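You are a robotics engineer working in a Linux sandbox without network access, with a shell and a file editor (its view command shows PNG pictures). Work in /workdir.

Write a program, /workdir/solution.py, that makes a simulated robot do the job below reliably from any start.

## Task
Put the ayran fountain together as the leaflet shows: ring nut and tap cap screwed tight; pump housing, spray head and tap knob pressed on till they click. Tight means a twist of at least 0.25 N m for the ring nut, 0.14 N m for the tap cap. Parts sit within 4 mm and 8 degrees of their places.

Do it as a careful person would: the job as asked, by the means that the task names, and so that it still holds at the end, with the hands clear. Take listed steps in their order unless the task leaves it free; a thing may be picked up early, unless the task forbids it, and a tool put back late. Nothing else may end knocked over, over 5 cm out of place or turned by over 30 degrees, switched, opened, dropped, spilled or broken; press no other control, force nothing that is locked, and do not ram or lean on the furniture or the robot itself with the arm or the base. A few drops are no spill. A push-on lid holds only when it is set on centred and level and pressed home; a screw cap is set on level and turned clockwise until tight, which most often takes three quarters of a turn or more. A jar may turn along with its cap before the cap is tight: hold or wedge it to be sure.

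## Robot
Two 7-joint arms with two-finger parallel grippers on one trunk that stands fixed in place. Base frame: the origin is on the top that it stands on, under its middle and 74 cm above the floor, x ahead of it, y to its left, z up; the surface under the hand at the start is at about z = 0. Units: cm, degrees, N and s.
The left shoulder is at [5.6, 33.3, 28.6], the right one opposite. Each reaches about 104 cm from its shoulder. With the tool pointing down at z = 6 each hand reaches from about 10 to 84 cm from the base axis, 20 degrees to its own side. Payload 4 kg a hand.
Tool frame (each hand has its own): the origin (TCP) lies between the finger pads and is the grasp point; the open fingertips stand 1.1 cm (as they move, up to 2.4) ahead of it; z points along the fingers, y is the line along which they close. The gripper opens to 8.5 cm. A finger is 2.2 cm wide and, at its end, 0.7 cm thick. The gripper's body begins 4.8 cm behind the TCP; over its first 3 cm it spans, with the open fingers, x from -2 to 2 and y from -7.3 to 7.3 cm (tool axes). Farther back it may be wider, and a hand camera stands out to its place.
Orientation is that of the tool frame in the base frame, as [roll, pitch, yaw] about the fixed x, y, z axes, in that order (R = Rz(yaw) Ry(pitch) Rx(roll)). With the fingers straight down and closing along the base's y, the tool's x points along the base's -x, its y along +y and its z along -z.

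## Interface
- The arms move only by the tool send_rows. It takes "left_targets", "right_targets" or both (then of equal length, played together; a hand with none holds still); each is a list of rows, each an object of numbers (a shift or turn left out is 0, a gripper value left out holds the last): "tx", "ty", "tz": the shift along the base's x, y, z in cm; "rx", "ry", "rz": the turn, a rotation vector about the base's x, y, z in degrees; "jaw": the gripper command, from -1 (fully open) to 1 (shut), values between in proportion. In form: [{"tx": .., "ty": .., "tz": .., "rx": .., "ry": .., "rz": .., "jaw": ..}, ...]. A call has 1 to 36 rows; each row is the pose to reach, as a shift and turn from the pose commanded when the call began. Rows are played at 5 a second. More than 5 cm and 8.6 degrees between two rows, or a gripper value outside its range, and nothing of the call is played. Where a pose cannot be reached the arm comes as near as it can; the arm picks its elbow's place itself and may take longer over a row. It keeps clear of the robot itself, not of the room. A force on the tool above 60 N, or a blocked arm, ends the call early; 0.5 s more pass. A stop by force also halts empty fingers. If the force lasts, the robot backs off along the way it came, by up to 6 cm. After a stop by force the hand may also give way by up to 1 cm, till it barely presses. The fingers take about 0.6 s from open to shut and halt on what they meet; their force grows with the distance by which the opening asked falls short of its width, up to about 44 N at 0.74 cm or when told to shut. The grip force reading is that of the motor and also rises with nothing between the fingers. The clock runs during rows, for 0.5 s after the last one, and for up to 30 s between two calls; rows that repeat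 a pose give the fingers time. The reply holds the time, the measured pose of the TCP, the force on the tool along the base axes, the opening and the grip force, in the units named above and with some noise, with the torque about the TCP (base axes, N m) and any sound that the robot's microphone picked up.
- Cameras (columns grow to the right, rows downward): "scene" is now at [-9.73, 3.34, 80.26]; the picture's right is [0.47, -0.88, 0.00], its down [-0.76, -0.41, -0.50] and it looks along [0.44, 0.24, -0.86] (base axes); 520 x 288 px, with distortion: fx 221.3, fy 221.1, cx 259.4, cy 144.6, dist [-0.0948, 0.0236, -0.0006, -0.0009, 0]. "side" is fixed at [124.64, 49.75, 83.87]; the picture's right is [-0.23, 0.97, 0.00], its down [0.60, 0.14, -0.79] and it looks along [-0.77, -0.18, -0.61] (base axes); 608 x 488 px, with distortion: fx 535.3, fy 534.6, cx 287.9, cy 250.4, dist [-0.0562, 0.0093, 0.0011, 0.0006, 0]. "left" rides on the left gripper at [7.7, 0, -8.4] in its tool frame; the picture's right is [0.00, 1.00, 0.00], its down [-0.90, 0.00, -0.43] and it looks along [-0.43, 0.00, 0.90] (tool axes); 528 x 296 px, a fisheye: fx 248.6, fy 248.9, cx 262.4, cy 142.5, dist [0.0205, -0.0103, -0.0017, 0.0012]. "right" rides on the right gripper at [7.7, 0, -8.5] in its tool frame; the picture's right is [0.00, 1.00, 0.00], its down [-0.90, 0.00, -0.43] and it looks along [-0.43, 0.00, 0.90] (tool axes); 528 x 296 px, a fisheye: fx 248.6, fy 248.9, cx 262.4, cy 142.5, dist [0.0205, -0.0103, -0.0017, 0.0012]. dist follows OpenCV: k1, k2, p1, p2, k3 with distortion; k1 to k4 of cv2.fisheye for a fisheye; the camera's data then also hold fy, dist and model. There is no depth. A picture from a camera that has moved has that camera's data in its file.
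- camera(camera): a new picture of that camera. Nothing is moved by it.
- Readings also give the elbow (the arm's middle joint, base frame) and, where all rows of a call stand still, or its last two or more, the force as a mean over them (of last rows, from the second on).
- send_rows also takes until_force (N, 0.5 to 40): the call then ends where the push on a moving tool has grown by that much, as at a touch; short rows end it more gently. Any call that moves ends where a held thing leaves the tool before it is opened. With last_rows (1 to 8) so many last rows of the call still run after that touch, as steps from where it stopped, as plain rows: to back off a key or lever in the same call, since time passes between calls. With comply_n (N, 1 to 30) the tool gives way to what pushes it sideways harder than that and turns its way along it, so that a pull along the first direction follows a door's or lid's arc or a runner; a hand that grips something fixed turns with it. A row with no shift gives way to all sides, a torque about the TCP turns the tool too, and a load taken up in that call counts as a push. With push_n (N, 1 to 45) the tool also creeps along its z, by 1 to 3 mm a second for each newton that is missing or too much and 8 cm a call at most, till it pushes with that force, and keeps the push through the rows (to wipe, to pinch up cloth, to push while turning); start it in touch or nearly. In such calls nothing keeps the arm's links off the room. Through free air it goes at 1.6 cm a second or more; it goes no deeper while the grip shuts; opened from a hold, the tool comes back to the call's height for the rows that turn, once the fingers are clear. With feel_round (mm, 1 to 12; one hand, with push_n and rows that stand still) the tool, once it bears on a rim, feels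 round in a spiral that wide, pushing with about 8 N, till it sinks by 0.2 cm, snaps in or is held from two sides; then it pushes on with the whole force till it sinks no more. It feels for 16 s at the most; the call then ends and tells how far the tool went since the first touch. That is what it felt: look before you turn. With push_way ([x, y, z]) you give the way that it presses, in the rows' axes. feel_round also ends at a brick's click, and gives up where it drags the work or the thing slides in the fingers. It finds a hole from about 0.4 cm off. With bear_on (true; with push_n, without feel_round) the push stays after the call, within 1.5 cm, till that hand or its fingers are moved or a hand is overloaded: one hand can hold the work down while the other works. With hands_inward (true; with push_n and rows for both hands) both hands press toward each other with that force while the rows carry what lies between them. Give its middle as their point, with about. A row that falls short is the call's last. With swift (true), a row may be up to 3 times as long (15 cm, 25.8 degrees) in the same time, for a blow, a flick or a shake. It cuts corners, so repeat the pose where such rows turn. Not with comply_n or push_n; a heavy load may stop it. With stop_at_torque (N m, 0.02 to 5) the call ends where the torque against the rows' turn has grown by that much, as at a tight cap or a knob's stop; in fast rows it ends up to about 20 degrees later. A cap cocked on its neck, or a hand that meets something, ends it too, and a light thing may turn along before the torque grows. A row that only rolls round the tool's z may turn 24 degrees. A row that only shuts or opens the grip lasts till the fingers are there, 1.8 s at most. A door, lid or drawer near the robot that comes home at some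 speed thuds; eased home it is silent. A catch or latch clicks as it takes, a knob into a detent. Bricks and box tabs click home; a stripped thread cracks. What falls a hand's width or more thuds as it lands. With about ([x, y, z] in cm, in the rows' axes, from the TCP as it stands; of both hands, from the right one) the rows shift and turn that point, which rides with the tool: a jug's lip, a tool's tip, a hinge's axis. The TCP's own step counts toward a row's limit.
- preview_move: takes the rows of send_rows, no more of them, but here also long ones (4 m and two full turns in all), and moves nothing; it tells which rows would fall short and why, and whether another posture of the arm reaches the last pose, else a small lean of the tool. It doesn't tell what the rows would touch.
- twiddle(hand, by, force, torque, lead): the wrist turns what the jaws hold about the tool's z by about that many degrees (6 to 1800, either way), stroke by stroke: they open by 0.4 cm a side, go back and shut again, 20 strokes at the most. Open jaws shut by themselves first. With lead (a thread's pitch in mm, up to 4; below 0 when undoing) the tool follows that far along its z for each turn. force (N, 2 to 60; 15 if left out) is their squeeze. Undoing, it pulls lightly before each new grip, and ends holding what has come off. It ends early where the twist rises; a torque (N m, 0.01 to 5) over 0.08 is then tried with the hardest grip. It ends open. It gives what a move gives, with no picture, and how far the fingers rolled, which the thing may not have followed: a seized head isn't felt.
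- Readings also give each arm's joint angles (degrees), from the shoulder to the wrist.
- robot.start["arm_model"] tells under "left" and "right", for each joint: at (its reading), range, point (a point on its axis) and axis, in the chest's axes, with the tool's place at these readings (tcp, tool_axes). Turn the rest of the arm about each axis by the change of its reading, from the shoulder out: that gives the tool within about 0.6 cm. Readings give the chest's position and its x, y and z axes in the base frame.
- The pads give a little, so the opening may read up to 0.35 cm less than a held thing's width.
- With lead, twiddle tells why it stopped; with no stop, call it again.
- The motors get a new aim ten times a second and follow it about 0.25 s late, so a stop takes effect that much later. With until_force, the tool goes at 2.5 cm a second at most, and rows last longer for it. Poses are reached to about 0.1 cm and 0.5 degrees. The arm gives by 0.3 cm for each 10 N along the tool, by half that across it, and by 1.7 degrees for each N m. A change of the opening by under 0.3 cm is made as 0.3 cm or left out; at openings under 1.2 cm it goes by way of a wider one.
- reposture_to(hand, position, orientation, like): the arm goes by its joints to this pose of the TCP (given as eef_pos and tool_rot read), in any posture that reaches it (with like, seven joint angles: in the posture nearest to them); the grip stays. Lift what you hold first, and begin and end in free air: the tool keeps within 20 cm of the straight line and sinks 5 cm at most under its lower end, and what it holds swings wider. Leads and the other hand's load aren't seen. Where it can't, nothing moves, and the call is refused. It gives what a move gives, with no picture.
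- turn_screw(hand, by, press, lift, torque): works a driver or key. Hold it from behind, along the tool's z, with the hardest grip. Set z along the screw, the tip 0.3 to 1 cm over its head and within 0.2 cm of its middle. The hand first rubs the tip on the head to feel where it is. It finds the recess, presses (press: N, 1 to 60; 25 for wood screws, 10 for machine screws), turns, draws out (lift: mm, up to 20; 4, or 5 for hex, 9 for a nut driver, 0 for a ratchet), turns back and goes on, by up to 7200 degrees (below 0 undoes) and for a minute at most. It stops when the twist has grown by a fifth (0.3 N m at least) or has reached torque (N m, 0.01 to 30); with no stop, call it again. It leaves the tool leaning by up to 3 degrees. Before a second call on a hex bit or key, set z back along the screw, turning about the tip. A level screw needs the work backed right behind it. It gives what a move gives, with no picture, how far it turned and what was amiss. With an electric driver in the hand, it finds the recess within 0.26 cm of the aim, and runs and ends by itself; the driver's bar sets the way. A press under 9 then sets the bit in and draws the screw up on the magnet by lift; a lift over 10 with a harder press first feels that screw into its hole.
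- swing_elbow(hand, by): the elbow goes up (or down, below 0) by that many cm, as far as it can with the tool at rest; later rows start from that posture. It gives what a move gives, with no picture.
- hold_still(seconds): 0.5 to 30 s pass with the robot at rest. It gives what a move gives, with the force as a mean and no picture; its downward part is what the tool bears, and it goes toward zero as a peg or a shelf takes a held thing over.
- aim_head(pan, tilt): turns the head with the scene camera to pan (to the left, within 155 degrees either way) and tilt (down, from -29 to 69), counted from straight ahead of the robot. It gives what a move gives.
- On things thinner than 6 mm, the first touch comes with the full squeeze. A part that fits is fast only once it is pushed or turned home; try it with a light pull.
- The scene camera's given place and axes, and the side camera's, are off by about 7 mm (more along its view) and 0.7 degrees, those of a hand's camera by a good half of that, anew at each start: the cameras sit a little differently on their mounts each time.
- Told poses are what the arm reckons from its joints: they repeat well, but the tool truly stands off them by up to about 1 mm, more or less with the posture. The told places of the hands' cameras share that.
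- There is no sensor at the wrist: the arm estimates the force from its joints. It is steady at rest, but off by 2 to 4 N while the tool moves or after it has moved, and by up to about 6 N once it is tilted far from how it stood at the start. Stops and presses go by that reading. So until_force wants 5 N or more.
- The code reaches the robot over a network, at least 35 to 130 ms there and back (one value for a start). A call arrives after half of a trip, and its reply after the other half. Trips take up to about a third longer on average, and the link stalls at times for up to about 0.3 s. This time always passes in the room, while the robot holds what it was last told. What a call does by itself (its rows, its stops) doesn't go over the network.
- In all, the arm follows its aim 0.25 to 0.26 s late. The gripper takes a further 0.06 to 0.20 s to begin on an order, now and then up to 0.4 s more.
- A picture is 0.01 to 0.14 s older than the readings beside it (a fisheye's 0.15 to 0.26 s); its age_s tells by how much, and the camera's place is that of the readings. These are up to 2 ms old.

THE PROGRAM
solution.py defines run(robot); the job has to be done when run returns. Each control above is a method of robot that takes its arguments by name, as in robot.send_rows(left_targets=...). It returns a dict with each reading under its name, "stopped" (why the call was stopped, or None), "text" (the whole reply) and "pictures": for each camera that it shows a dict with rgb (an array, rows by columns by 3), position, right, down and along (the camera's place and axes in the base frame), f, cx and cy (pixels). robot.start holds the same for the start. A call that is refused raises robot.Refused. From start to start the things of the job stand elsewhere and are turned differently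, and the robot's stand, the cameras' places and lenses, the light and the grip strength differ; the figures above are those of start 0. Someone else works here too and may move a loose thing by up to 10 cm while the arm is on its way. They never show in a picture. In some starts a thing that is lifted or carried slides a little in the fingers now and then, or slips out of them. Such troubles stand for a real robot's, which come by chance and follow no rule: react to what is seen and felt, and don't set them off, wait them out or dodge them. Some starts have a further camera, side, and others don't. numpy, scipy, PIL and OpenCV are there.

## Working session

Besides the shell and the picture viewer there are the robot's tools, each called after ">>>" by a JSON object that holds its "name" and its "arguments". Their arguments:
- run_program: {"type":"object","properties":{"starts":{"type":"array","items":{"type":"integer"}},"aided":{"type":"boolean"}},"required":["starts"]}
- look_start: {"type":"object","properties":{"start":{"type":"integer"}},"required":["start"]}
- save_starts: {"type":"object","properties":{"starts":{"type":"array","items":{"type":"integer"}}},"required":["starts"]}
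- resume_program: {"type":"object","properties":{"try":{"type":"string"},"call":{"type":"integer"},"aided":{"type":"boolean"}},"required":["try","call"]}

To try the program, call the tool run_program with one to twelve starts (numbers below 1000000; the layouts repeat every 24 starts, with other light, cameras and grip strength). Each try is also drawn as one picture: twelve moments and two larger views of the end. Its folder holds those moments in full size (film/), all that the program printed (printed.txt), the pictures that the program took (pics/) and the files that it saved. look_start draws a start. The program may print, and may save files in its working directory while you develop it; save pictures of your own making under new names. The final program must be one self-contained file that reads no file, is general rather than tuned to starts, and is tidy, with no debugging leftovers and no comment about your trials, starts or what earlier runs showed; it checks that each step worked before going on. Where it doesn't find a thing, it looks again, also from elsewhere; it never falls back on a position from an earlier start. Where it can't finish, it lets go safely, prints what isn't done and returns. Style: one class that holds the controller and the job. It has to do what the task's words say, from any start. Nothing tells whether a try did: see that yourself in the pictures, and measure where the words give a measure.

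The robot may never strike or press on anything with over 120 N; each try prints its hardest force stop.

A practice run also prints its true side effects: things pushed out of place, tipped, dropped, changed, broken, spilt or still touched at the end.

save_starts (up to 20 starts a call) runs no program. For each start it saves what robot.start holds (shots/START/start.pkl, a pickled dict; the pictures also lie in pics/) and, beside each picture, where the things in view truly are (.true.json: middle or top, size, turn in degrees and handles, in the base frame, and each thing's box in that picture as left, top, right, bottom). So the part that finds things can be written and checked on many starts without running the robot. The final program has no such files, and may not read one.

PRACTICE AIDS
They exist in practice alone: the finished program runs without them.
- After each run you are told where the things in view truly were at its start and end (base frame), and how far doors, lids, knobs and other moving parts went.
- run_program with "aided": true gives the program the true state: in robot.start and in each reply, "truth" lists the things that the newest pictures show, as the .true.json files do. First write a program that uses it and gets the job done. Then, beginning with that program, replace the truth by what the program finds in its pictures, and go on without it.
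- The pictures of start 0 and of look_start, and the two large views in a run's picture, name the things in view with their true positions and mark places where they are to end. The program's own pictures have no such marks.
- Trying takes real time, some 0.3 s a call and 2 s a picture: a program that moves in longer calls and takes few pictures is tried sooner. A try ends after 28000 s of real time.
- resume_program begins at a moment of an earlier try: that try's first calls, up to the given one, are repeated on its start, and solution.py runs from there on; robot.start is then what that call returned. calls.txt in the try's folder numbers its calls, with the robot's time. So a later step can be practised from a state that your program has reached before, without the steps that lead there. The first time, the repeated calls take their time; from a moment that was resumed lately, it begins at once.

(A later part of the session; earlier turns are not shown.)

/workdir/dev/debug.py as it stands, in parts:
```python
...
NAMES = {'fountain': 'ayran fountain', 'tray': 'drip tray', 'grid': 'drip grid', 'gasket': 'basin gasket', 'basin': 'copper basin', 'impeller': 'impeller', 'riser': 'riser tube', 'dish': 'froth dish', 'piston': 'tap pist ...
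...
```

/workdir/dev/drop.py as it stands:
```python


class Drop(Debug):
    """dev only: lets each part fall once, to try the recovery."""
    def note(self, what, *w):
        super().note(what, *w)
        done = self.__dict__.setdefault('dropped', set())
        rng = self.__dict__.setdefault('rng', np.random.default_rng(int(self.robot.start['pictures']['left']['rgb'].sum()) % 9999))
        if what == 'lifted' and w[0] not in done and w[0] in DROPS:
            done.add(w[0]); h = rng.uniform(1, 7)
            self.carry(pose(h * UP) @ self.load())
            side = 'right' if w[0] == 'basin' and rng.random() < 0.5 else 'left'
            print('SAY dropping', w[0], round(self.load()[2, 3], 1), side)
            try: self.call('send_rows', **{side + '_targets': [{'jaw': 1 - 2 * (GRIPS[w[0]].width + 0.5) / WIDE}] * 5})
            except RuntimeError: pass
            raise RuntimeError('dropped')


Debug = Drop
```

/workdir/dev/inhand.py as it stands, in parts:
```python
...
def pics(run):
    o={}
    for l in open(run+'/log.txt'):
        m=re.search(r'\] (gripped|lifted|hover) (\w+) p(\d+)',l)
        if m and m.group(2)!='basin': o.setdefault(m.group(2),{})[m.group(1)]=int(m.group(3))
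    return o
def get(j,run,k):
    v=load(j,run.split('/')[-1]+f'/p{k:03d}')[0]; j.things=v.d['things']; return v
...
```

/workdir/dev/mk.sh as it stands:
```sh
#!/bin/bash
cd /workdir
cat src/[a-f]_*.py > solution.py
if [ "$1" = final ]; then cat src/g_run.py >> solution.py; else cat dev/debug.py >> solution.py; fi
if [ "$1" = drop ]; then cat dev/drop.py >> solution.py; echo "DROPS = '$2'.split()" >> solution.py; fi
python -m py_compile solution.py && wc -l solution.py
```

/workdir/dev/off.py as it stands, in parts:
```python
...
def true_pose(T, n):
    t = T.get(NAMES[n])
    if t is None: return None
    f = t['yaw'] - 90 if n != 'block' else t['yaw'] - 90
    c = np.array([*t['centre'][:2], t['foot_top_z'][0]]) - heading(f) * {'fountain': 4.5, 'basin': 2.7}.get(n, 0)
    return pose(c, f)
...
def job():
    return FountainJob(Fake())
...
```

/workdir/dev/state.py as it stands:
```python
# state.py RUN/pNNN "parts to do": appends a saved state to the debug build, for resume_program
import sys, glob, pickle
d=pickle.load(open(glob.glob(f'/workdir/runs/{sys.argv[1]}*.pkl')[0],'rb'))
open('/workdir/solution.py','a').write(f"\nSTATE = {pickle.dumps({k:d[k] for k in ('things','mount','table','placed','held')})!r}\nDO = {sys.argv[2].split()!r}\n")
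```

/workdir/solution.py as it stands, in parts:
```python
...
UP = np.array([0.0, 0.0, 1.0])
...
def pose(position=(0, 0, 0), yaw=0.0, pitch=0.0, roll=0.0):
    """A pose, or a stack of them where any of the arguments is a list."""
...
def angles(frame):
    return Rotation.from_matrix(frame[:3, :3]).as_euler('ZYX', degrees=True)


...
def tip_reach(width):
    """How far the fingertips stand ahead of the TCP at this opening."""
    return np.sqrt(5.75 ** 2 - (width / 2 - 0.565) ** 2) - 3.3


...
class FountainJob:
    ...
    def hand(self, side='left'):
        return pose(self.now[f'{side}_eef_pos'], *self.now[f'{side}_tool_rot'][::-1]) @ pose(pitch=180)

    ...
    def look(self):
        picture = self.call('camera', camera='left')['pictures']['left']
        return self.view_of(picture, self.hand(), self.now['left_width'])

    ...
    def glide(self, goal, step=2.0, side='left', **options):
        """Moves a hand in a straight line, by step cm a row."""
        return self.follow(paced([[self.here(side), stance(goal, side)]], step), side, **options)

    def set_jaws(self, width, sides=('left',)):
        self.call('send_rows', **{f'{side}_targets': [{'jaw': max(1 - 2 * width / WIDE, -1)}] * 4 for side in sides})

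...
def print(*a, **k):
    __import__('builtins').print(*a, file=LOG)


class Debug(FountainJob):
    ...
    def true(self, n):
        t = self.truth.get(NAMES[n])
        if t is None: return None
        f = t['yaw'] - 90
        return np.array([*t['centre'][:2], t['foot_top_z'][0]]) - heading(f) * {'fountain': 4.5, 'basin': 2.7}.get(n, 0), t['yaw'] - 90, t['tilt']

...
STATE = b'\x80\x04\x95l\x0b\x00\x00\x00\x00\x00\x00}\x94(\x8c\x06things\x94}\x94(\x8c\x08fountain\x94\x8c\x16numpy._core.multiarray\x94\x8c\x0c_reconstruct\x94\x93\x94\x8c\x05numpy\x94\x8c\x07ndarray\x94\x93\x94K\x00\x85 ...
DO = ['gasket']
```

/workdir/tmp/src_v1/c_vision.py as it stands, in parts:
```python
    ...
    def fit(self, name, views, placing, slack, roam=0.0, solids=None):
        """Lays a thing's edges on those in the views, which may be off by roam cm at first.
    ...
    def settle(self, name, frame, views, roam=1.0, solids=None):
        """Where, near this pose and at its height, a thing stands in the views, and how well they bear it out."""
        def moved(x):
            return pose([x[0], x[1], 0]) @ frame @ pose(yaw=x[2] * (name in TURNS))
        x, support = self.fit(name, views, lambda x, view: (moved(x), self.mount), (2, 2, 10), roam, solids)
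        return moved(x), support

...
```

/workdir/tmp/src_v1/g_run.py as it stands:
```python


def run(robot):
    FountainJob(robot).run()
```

```bash
cd /workdir && cat $(ls -d runs/* | tail -1)/log.txt | grep -v final | cut -c1-200
```

```text
[0] ==== gasket t=277.0
[0] travel left [  26.4   29.5   22.  -195.     0.     0. ] cost 11 gap 1.6
[2] pressed gasket 7 2.84  5.0
[3] pressed gasket 20 1.67  5.13
[4] travel left [  26.4   29.5   22.  -105.     0.     0. ] cost 18 gap 2.7
[6] pressed gasket 7 2.79  5.05
[7] pressed gasket 28 1.74  5.13
[8] travel left [  26.4   29.5   22.  -195.     0.     0. ] cost 18 gap 2.7
[10] pressed gasket 7 2.06  5.08
[11] pressed gasket 34 1.63  5.13
[12] travel left [  26.4   29.5   22.  -105.     0.     0. ] cost 18 gap 2.7
[14] pressed gasket 7 2.8  5.05
[15] pressed gasket 40 1.61  5.24
[16] travel left [  26.4   29.5   22.  -195.     0.     0. ] cost 18 gap 2.7
[18] pressed gasket 7 2.83  5.05
[19] pressed gasket 40 1.61  5.21
[21] SAY gasket: it would not go home | widths 5.81 8.53 hand [  26.4   29.7   21.8 -194.7    0.3    1.3] true (array([26.4, 29.6, 14.4]), 19.0, 20)
[23] ==== gasket t=342.7
[23] travel left [  26.4   29.5   22.  -195.     0.     0. ] cost 5 gap 2.9
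[25] pressed gasket 7 2.18  5.05
[26] pressed gasket 20 1.75  5.13
[27] travel left [  26.4   29.5   22.  -105.     0.     0. ] cost 18 gap 2.7
[29] pressed gasket 7 2.8  5.05
[30] pressed gasket 28 1.67  5.16
[31] travel left [  26.4   29.5   22.  -195.     0.     0. ] cost 18 gap 2.7
[33] pressed gasket 7 2.72  5.05
[34] pressed gasket 34 1.63  5.16
[35] travel left [  26.4   29.5   22.  -105.     0.     0. ] cost 18 gap 2.7
[38] pressed gasket 7 1.81  5.13
[39] pressed gasket 40 1.63  5.21
[40] travel left [  26.4   29.5   22.  -195.     0.     0. ] cost 18 gap 2.7
[42] pressed gasket 7 2.47  5.0
[43] pressed gasket 40 1.63  5.13
[45] SAY gasket: it would not go home | widths 5.81 8.53 hand [  26.3   29.7   21.8 -195.3    0.3    1. ] true (array([26.3, 29.6, 14.4]), 19.0, 20)
[47] ==== gasket t=409.5
[47] travel left [  26.4   29.5   22.  -195.     0.     0. ] cost 5 gap 2.9
[49] pressed gasket 7 2.42  5.05
[50] pressed gasket 20 1.68  5.16
[51] travel left [  26.4   29.5   22.  -105.     0.     0. ] cost 18 gap 2.7
[53] pressed gasket 7 2.78  5.05
[54] pressed gasket 28 1.68  5.13
[55] travel left [  26.4   29.5   22.  -195.     0.     0. ] cost 18 gap 2.7
[57] pressed gasket 7 2.1  5.05
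[58] pressed gasket 34 1.63  5.16
[59] travel left [  26.4   29.5   22.  -105.     0.     0. ] cost 18 gap 2.7
[61] pressed gasket 7 2.8  5.08
[62] pressed gasket 40 1.6  5.21
[63] travel left [  26.4   29.5   22.  -195.     0.     0. ] cost 18 gap 2.7
[65] pressed gasket 7 2.72  5.0
[66] pressed gasket 40 1.64  5.16
[68] SAY gasket: it would not go home | widths 5.83 8.53 hand [  26.3   29.7   21.8 -195.1    0.1    0.8] true (array([26.3, 29.6, 14.4]), 19.0, 20)
[70] ==== gasket t=476.4
[70] travel left [  26.4   29.5   22.  -195.     0.     0. ] cost 5 gap 3.0
[72] pressed gasket 7 2.78  5.08
[73] pressed gasket 20 1.73  5.13
[74] travel left [  26.4   29.5   22.  -105.     0.     0. ] cost 18 gap 2.7
[76] pressed gasket 7 2.78  5.05
[77] pressed gasket 28 1.7  5.16
[78] travel left [  26.4   29.5   22.  -195.     0.     0. ] cost 18 gap 2.7
[80] pressed gasket 7 2.18  5.08
[81] pressed gasket 34 1.64  5.16
[82] travel left [  26.4   29.5   22.  -105.     0.     0. ] cost 18 gap 2.7
[84] pressed gasket 7 2.22  5.08
[85] pressed gasket 40 1.61  5.21
[86] travel left [  26.4   29.5   22.  -195.     0.     0. ] cost 18 gap 2.7
[88] pressed gasket 7 2.5  5.0
[89] pressed gasket 40 1.61  5.16
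[91] SAY gasket: it would not go home | widths 5.89 8.53 hand [  26.4   29.7   21.8 -194.6    0.     0.9] true (array([26.3, 29.6, 14.4]), 19.0, 20)
[93] ==== gasket t=542.2
[93] travel left [  26.4   29.5   22.  -195.     0.     0. ] cost 5 gap 3.0
[95] pressed gasket 7 2.33  5.08
[96] pressed gasket 20 1.78  5.13
[97] travel left [  26.4   29.5   22.  -105.     0.     0. ] cost 18 gap 2.7
[99] pressed gasket 7 2.47  5.05
[100] pressed gasket 28 1.63  5.16
[101] travel left [  26.4   29.5   22.  -195.     0.     0. ] cost 18 gap 2.7
[103] pressed gasket 7 2.15  5.08
[104] pressed gasket 34 1.65  5.13
[105] travel left [  26.4   29.5   22.  -105.     0.     0. ] cost 18 gap 2.7
[107] pressed gasket 7 2.68  5.05
[108] pressed gasket 40 1.59  5.29
[109] travel left [  26.4   29.5   22.  -195.     0.     0. ] cost 18 gap 2.7
[111] pressed gasket 7 2.34  5.05
[112] pressed gasket 40 1.64  5.13
[114] SAY gasket: it would not go home | widths 5.81 8.53 hand [  26.4   29.8   21.9 -195.2   -0.1    0.9] true (array([26.3, 29.6, 14.4]), 19.0, 20)
[116] ==== gasket t=608.3
[116] travel left [  26.4   29.5   22.  -195.     0.     0. ] cost 5 gap 2.9
[118] pressed gasket 7 2.21  5.05
[119] pressed gasket 20 1.76  5.13
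[120] travel left [  26.4   29.5   22.  -105.     0.     0. ] cost 18 gap 2.7
[122] pressed gasket 7 2.85  5.05
[123] pressed gasket 28 1.66  5.13
[124] travel left [  26.4   29.5   22.  -195.     0.     0. ] cost 18 gap 2.7
[126] pressed gasket 7 2.14  5.08
[127] pressed gasket 34 1.61  5.21
[128] travel left [  26.4   29.5   22.  -105.     0.     0. ] cost 18 gap 2.7
[130] pressed gasket 7 2.77  5.0
[131] pressed gasket 40 1.6  5.24
[132] travel left [  26.4   29.5   22.  -195.     0.     0. ] cost 18 gap 2.7
[134] pressed gasket 7 2.06  5.05
[135] pressed gasket 40 1.63  5.16
[137] SAY gasket: it would not go home | widths 5.75 8.53 hand [  26.4   29.8   21.8 -194.7    0.2    0.8] true (array([26.3, 29.6, 14.4]), 19.0, 20)
Not done: gasket, basin, nut, impeller, housing, riser, dish, head, piston, cap, knob
END 675.0 139 ['tray', 'grid', 'gasket']
```

```bash
cd /workdir && cat > dev/xg.py <<'EOF'


def run(robot):
    j = Debug(robot); d = pickle.loads(STATE); j.things, j.mount, j.table, j.placed = d['things'], d['mount'], d['table'], d['placed']; j.hindmost = 20; j.stage = 'gasket'
    j.note = lambda *a: None
    j.look(); ax = j.true('fountain')[0]
    g = d['held'][1]; yaw0 = -195
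    def H(tip, yaw, w, off=(0, 0)): return pose(ax + (*off, tip + tip_reach(w)), yaw)
    def st(): j.look(); t = j.true('gasket'); return (t[0] - ax).round(2), t[2]
    j.glide(pose(ax + (*TRIALS[0][0], 16.65), yaw0) @ pose(yaw=angles(g)[0]) @ np.linalg.inv(g), 0.3); j.set_jaws(1.7); j.glide(j.hand() @ pose(4 * UP))
    for i, (off, w, depths) in enumerate(TRIALS):
        if i:
            j.glide(H(19, yaw0, 6.6), width=6.6); j.glide(H(max(st()[0][2], 13.7), yaw0, 5.6), 0.5, touch=10); j.set_jaws(5.3)
            for _ in range(2):
                try: j.glide(H(17.5, yaw0, 5.6), 0.5)
                except RuntimeError as e: print(e)
            j.glide(H(17.5, yaw0, 5.6, off)); j.glide(H(16.75, yaw0, 5.6, off), 0.2, touch=6); j.set_jaws(6.6); j.glide(H(19.5, yaw0, 6.6))
        print('TRIAL', off, w, depths, 'start', *st()); out = []
        for k, (tip, f) in enumerate(depths):
            yaw = yaw0 + 90 * (k % 2)
            j.glide(H(18.2, yaw, w, off), width=w)
            j.glide(H(tip, yaw, w, off), 0.2, touch=f); out.append(f'{j.hand()[2, 3] - tip_reach(w):.2f} w{j.now["left_width"]:.2f} F{j.now["left_contact_force"][2]:.0f}')
            try: j.glide(H(18.2, yaw, w, off), 1.0)
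            except RuntimeError: j.glide(H(18.2, yaw, w, off), 1.0)
            s = st(); out[-1] += f' -> {s[0]} t{s[1]}'
        print('   ' + '\n   '.join(out))
EOF
cat > dev/xg.sh <<'EOF'
cd /workdir; dev/mk.sh >/dev/null; python dev/state.py 025_start132/p052 gasket; cat dev/xg.py >> solution.py; echo "$1" >> solution.py
EOF
bash dev/xg.sh "A=[(16.9,30),(16.5,30),(16.1,30),(15.6,30),(13,30)]; TRIALS=[((0.2,0),5.0,A),((0.3,0),5.0,A),((0,0.3),5.0,A),((-0.2,0.2),5.0,A)]"; sed -n '160,168p' runs/025_start132/calls.txt
```

```text
160 246.9 s camera
161 248.8 s send_rows
162 248.8 s camera
163 250.5 s send_rows
164 254.3 s send_rows
165 255.7 s send_rows
166 255.8 s camera
167 258.6 s send_rows
168 260.2 s send_rows
```

>>> {"name": "resume_program", "arguments": {"try": "025_start132", "call": 165, "aided": true}}

```text
start 132: the program crashed; ended at 363 s after 65 calls; force stops 0; side effects: fountain gasket is still touched; picture: runs/027_start132/film.png
truly, at the start (base frame, cm): ayran fountain middle [30.7, 29.7, 9.4], turned 92.0 degrees; drip tray middle [49.9, 42.9, 1.1], turned 83.0 degrees; drip grid middle [48.0, 58.9, 1.0], turned 96.0 degrees; basin gasket middle [39.0, 44.5, 0.4], turned 90.0 degrees; copper basin middle [34.9, -3.1, 3.0], turned 61.0 degrees; impeller middle [40.1, 62.9, 0.9], turned 109.0 degrees; riser tube middle [26.5, 45.7, 5.8], turned 79.0 degrees; froth dish middle [25.9, 63.7, 1.7], turned 90.0 degrees; tap piston middle [27.5, 51.2, 4.6], turned 79.0 degrees; ring nut middle [37.1, 53.0, 0.8], turned 106.0 degrees; pump housing middle [38.4, 73.4, 2.6], turned 75.0 degrees; spray head middle [26.8, 73.1, 1.4], turned 92.0 degrees; tap cap middle [47.4, 69.7, 0.8], turned 78.0 degrees; tap knob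 middle [47.1, 75.8, 1.2], turned 71.0 degrees; drying block middle [27.0, 48.5, 1.4], turned 79.0 degrees
truly, at the end (base frame, cm): ayran fountain middle [30.7, 29.7, 9.4], turned 92.0 degrees; drip tray middle [41.0, 30.1, 2.3], turned 93.0 degrees; drip grid middle [41.1, 30.1, 3.6], turned 93.0 degrees; basin gasket middle [26.6, 29.7, 18.6], turned 104.0 degrees; copper basin middle [34.9, -3.1, 3.0], turned 61.0 degrees; impeller middle [40.1, 62.9, 0.9], turned 109.0 degrees; riser tube middle [26.5, 45.7, 5.8], turned 79.0 degrees; froth dish middle [25.9, 63.7, 1.7], turned 90.0 degrees; tap piston middle [27.5, 51.2, 4.6], turned 79.0 degrees; ring nut middle [37.1, 53.0, 0.8], turned 106.0 degrees; pump housing middle [38.4, 73.4, 2.6], turned 75.0 degrees; spray head middle [26.8, 73.1, 1.4], turned 92.0 degrees; tap cap middle [47.4, 69.7, 0.8], turned 78.0 degrees; tap knob middle [47.1, 75.8, 1.2], turned 71.0 degrees; drying block middle [27.0, 48.5, 1.4], turned 79.0 degrees; leaflet middle [4.6, 66.8, 13.3], turned 107.0 degrees
Traceback (most recent call last):
  File "solution.py", line 1128, in run
    j.glide(H(17.5, yaw0, 5.6, off)); j.glide(H(16.75, yaw0, 5.6, off), 0.2, touch=6); j.set_jaws(6.6); j.glide(H(19.5, yaw0, 6.6))
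    ~~~~~~~^^^^^^^^^^^^^^^^^^^^^^^^^
  File "solution.py", line 593, in glide
    return self.follow(paced([[self.here(side), stance(goal, side)]], step), side, **options)
           ~~~~~~~~~~~^^^^^^^^^^^^^^^^^^^^^^^^^^^^^^^^^^^^^^^^^^^^^^^^^^^^^^^^^^^^^^^^^^^^^^^
  File "solution.py", line 584, in follow
    stopped = self.call('send_rows', **{f'{side}_targets': self.rows(self.hand(side), piece, width)}, **options)['stopped']
              ~~~~~~~~~^^^^^^^^^^^^^^^^^^^^^^^^^^^^^^^^^^^^^^^^^^^^^^^^^^^^^^^^^^^^^^^^^^^^^^^^^^^^^^^^^^^^^^^^^
  File "solution.py", line 1051, in call
    try: return super().call(control, **a)
                ~~~~~~~~~~~~^^^^^^^^^^^^^^
  File "solution.py", line 559, in call
    raise RuntimeError('it slipped out of the fingers')
RuntimeError: it slipped out of the fingers
```

```bash
cd /workdir && cat $(ls -d runs/* | tail -1)/log.txt | cut -c1-160
```

```text
TRIAL (0.2, 0) 5.0 [(16.9, 30), (16.5, 30), (16.1, 30), (15.6, 30), (13, 30)] start [ 0.1  -0.04 15.6 ] 6
   16.90 w5.00 F1 -> [ 0.1  -0.04 15.6 ] t6
   16.65 w5.00 F2 -> [ 0.1  -0.04 15.5 ] t5
   16.46 w5.05 F13 -> [ 0.1  -0.04 15.6 ] t1
   16.08 w5.08 F10 -> [ 0.1  -0.04 15.3 ] t0
   14.31 w5.00 F6 -> [ 0.1  -0.04 13.5 ] t0
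TRIAL (0.3, 0) 5.0 [(16.9, 30), (16.5, 30), (16.1, 30), (15.6, 30), (13, 30)] start [ 0.3  -0.04 14.3 ] 25
[47] send_rows stopped: stopped in row 3 (left hand): the held thing left the tool; the commanded pose is now the measured one | heard None
[56] send_rows stopped: stopped in row 3 (left hand): the held thing left the tool; the commanded pose is now the measured one | heard None
   17.09 w5.00 F5 -> [ 0.3  -0.04 14.3 ] t25
   16.68 w5.05 F6 -> [ 0.3  -0.04 14.5 ] t21
   16.79 w5.24 F22 -> [ 0.3  -0.14 14.4 ] t21
   15.81 w5.05 F10 -> [ 0.4  -0.14 13.7 ] t30
   16.89 w5.08 F7 -> [ 0.4  -0.14 13.8 ] t29
[63] send_rows stopped: stopped in row 8 (left hand): the held thing left the tool; the commanded pose is now the measured one | heard None
it slipped out of the fingers
[65] send_rows stopped: stopped in row 3 (left hand): the held thing left the tool; the commanded pose is now the measured one | heard None
```

```bash
cd /workdir/dev && cat > dif.py <<'EOF'
from inhand import *
R={}
for run in sorted(glob.glob('/workdir/runs/02[2345]*')):
    for name,d in pics(run).items():
        if 'hover' not in d or name not in sys.argv[1:]: continue
        j=job(); v=get(j,run,d['hover']); T=v.d['truth']; j.things=dict(j.things); j.placed=v.d['placed']
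        B=v.hand@v.d['held'][1]; tp=true_pose(T,name); tf=true_pose(T,'fountain')
        if abs(tp[2,3]-B[2,3])>0.2 or T[NAMES[name]]['tilt']>1: continue
        P,s1=j.settle(name,B,[v],0.4); j.things[name]=B
        c='basin' if 'basin' in j.placed else 'fountain'
        if c=='basin': tf=true_pose(T,'basin')
        x,s2=j.fit(c,[v],lambda x,view:(pose((*x,0))@j.things[c],j.mount),(1,1),0.4); C=pose((*x,0))@j.things[c]
        t=(tp-tf)[:3,3]; rot=lambda e:(e@v.hand[:3,:3])[:2]
        R.setdefault(name,[]).append([*rot((B-j.things[c])[:3,3]-t),*rot((P-C)[:3,3]-t),*rot((P-tp)[:3,3]),*rot((C-tf)[:3,3]),s1,s2])
for n,r in R.items():
    r=np.array(r); print(n,len(r),'open',r[:,:2].mean(0).round(2),r[:,:2].std(0).round(2),abs(r[:,:2]).max(0).round(2),'| diff',r[:,2:4].mean(0).round(2),r[:,2:4].std(0).round(2),abs(r[:,2:4]).max(0).round(2),'| part',r[:,4:6].mean(0).round(2),r[:,4:6].std(0).round(2),'seat',r[:,6:8].mean(0).round(2),r[:,6:8].std(0).round(2),r[:,8:].min(0).round(2))
    if n=='gasket': print(r.round(2))
EOF
(python dif.py gasket nut > ../tmp/d1.txt 2>&1 & python dif.py impeller housing riser dish head > ../tmp/d2.txt 2>&1; wait); cat ../tmp/d1.txt ../tmp/d2.txt
```

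```text
gasket 16 open [-0.04 -0.01] [0.09 0.07] [0.17 0.14] | diff [-0.02 -0.04] [0.04 0.04] [0.08 0.09] | part [-0.   -0.03] [0.06 0.04] seat [0.01 0.01] [0.06 0.06] [0.74 0.76]
[[ 0.1   0.06 -0.01  0.05 -0.02 -0.03 -0.01 -0.08  0.82  0.89]
 [-0.01 -0.04  0.02 -0.05  0.06  0.    0.04  0.05  0.83  0.81]
 [-0.03  0.04  0.03  0.    0.05 -0.01  0.02 -0.01  0.86  0.78]
 [-0.04  0.03 -0.   -0.03  0.04 -0.08  0.04 -0.05  0.74  0.78]
 [-0.09  0.01 -0.02 -0.06  0.03 -0.07  0.05 -0.01  0.8   0.76]
 [-0.11 -0.14 -0.05 -0.08  0.    0.02  0.05  0.1   0.82  0.83]
 [ 0.    0.07 -0.04  0.   -0.07  0.05 -0.03  0.04  0.81  0.79]
 [-0.06  0.11 -0.08 -0.01  0.03 -0.09  0.12 -0.07  0.81  0.85]
 [-0.06  0.02  0.   -0.03  0.02 -0.11  0.02 -0.07  0.82  0.85]
 [-0.17 -0.03 -0.07 -0.09 -0.02 -0.06  0.04  0.03  0.84  0.83]
 [-0.12  0.08 -0.06 -0.03  0.01 -0.08  0.07 -0.04  0.76  0.79]
 [-0.07 -0.09  0.02 -0.06  0.05  0.01  0.03  0.07  0.83  0.82]
 [ 0.   -0.1   0.03 -0.02 -0.05  0.02 -0.08  0.05  0.83  0.82]
 [-0.15 -0.07  0.   -0.06  0.01 -0.02  0.01  0.05  0.77  0.81]
 [ 0.17 -0.06 -0.03 -0.09 -0.19 -0.02 -0.17  0.06  0.77  0.87]
 [-0.   -0.01  0.02 -0.08 -0.01 -0.04 -0.03  0.04  0.84  0.88]]
nut 11 open [0.04 0.06] [0.05 0.09] [0.14 0.23] | diff [0.01 0.01] [0.04 0.05] [0.08 0.11] | part [ 0.05 -0.01] [0.06 0.06] seat [ 0.04 -0.02] [0.08 0.06] [0.57 0.71]
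impeller 9 open [0.05 0.02] [0.09 0.08] [0.19 0.14] | diff [ 0.04 -0.03] [0.08 0.04] [0.18 0.12] | part [ 0.08 -0.02] [0.08 0.05] seat [0.04 0.01] [0.05 0.04] [0.63 0.74]
housing 10 open [0.02 0.04] [0.07 0.06] [0.13 0.12] | diff [-0.03 -0.02] [0.05 0.04] [0.13 0.07] | part [ 0.03 -0.01] [0.05 0.04] seat [0.06 0.  ] [0.07 0.03] [0.77 0.78]
riser 9 open [-0.05 -0.01] [0.07 0.06] [0.15 0.14] | diff [-0.04 -0.02] [0.04 0.05] [0.13 0.09] | part [-0.   -0.01] [0.07 0.06] seat [0.04 0.  ] [0.06 0.06] [0.68 0.72]
dish 10 open [0.03 0.05] [0.05 0.06] [0.12 0.14] | diff [-0.01 -0.  ] [0.04 0.04] [0.07 0.08] | part [ 0.05 -0.01] [0.06 0.05] seat [ 0.05 -0.  ] [0.06 0.04] [0.75 0.73]
head 10 open [ 0.05 -0.01] [0.09 0.08] [0.2  0.14] | diff [ 0.03 -0.03] [0.07 0.04] [0.15 0.1 ] | part [ 0.08 -0.04] [0.06 0.05] seat [ 0.05 -0.01] [0.05 0.04] [0.87 0.79]
```

```bash
cd /workdir/dev && cat > dif2.py <<'EOF'
from inhand import *
R={}
for run in sorted(glob.glob('/workdir/runs/02[2345]*')):
    for name,d in pics(run).items():
        if sys.argv[1]=='g':
            if 'hover' not in d or name not in('gasket','nut'): continue
            j=job(); v=get(j,run,d['hover']); T=v.d['truth']; j.things=dict(j.things)
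            B=v.hand@v.d['held'][1]; tp=true_pose(T,name); rot=lambda e:(e@v.hand[:3,:3])
            P2,_=j.settle(name,B,[v],0.4); row=[]
            for k in (3,5):
                mk=lambda x: pose(x[:3])@B@pose((0,0,0),0,*(x[3:] if k==5 else (0,0)))
                x,s=j.fit(name,[v],lambda x,view:(mk(x),j.mount),(1,1,1,10,10)[:k],0.6)
                row+=[*rot((mk(x)-P2)[:3,3]),*x[3:],s]
            R.setdefault(name,[]).append(row)
        elif name!='basin' and 'gripped' in d:
            j=job(); v=get(j,run,d['gripped']); T=v.d['truth']; B=v.hand@v.d['held'][1]; tp=true_pose(T,name)
            Hh=pose((0,0,0),angles(v.hand)[0]); rot=lambda e:(e@Hh[:3,:3])[:2]
            P,s=j.settle(name,B,[v],0.6)
            R.setdefault(name,[]).append([*rot((B-tp)[:3,3]),*rot((P-tp)[:3,3]),s])
for n,r in R.items():
    r=np.array(r); print(f'{n:9s}',len(r),'mean',r.mean(0).round(2),'std',r.std(0).round(2),'min',r[:,-1].min().round(2))
EOF
(python dif2.py g > ../tmp/d1.txt 2>&1 & python dif2.py a > ../tmp/d2.txt 2>&1; wait); cat ../tmp/d1.txt ../tmp/d2.txt
```

```text
gasket    16 mean [-0.05  0.02  0.14  0.86  0.01  0.01  0.07 -1.73 -0.3   0.88] std [0.03 0.04 0.06 0.03 0.02 0.01 0.04 0.49 0.98 0.02] min 0.85
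nut       11 mean [-0.08  0.01  0.15  0.74 -0.01  0.01  0.08 -1.32  0.29  0.76] std [0.02 0.01 0.03 0.03 0.02 0.01 0.04 0.18 0.19 0.03] min 0.73
tray      17 mean [ 0.   -0.02  0.01 -0.02  0.72] std [0.08 0.06 0.1  0.08 0.09] min 0.56
grid      16 mean [ 0.02 -0.06  0.05 -0.04  0.88] std [0.12 0.07 0.11 0.07 0.06] min 0.75
gasket    16 mean [-0.01 -0.    0.01 -0.04  0.84] std [0.08 0.05 0.07 0.05 0.04] min 0.76
nut       11 mean [ 0.05 -0.    0.05 -0.04  0.66] std [0.06 0.05 0.06 0.03 0.03] min 0.61
impeller  11 mean [ 0.05 -0.05  0.05 -0.05  0.77] std [0.07 0.05 0.05 0.04 0.06] min 0.59
housing   10 mean [ 0.03 -0.02  0.02 -0.03  0.85] std [0.06 0.04 0.06 0.06 0.04] min 0.78
riser     10 mean [-0.05 -0.01  0.01 -0.03  0.7 ] std [0.06 0.04 0.08 0.06 0.05] min 0.63
dish      10 mean [ 0.05  0.01  0.04 -0.01  0.82] std [0.05 0.06 0.04 0.03 0.02] min 0.76
head      10 mean [ 0.07 -0.04  0.08 -0.04  0.96] std [0.05 0.07 0.04 0.04 0.02] min 0.94
piston    10 mean [ 0.01  0.    0.08 -0.02  0.84] std [0.05 0.03 0.05 0.05 0.03] min 0.8
cap       10 mean [ 0.03 -0.03  0.04 -0.04  0.92] std [0.06 0.04 0.05 0.04 0.03] min 0.87
knob      9 mean [ 0.12 -0.01  0.03 -0.01  0.98] std [0.05 0.08 0.04 0.05 0.01] min 0.95
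```

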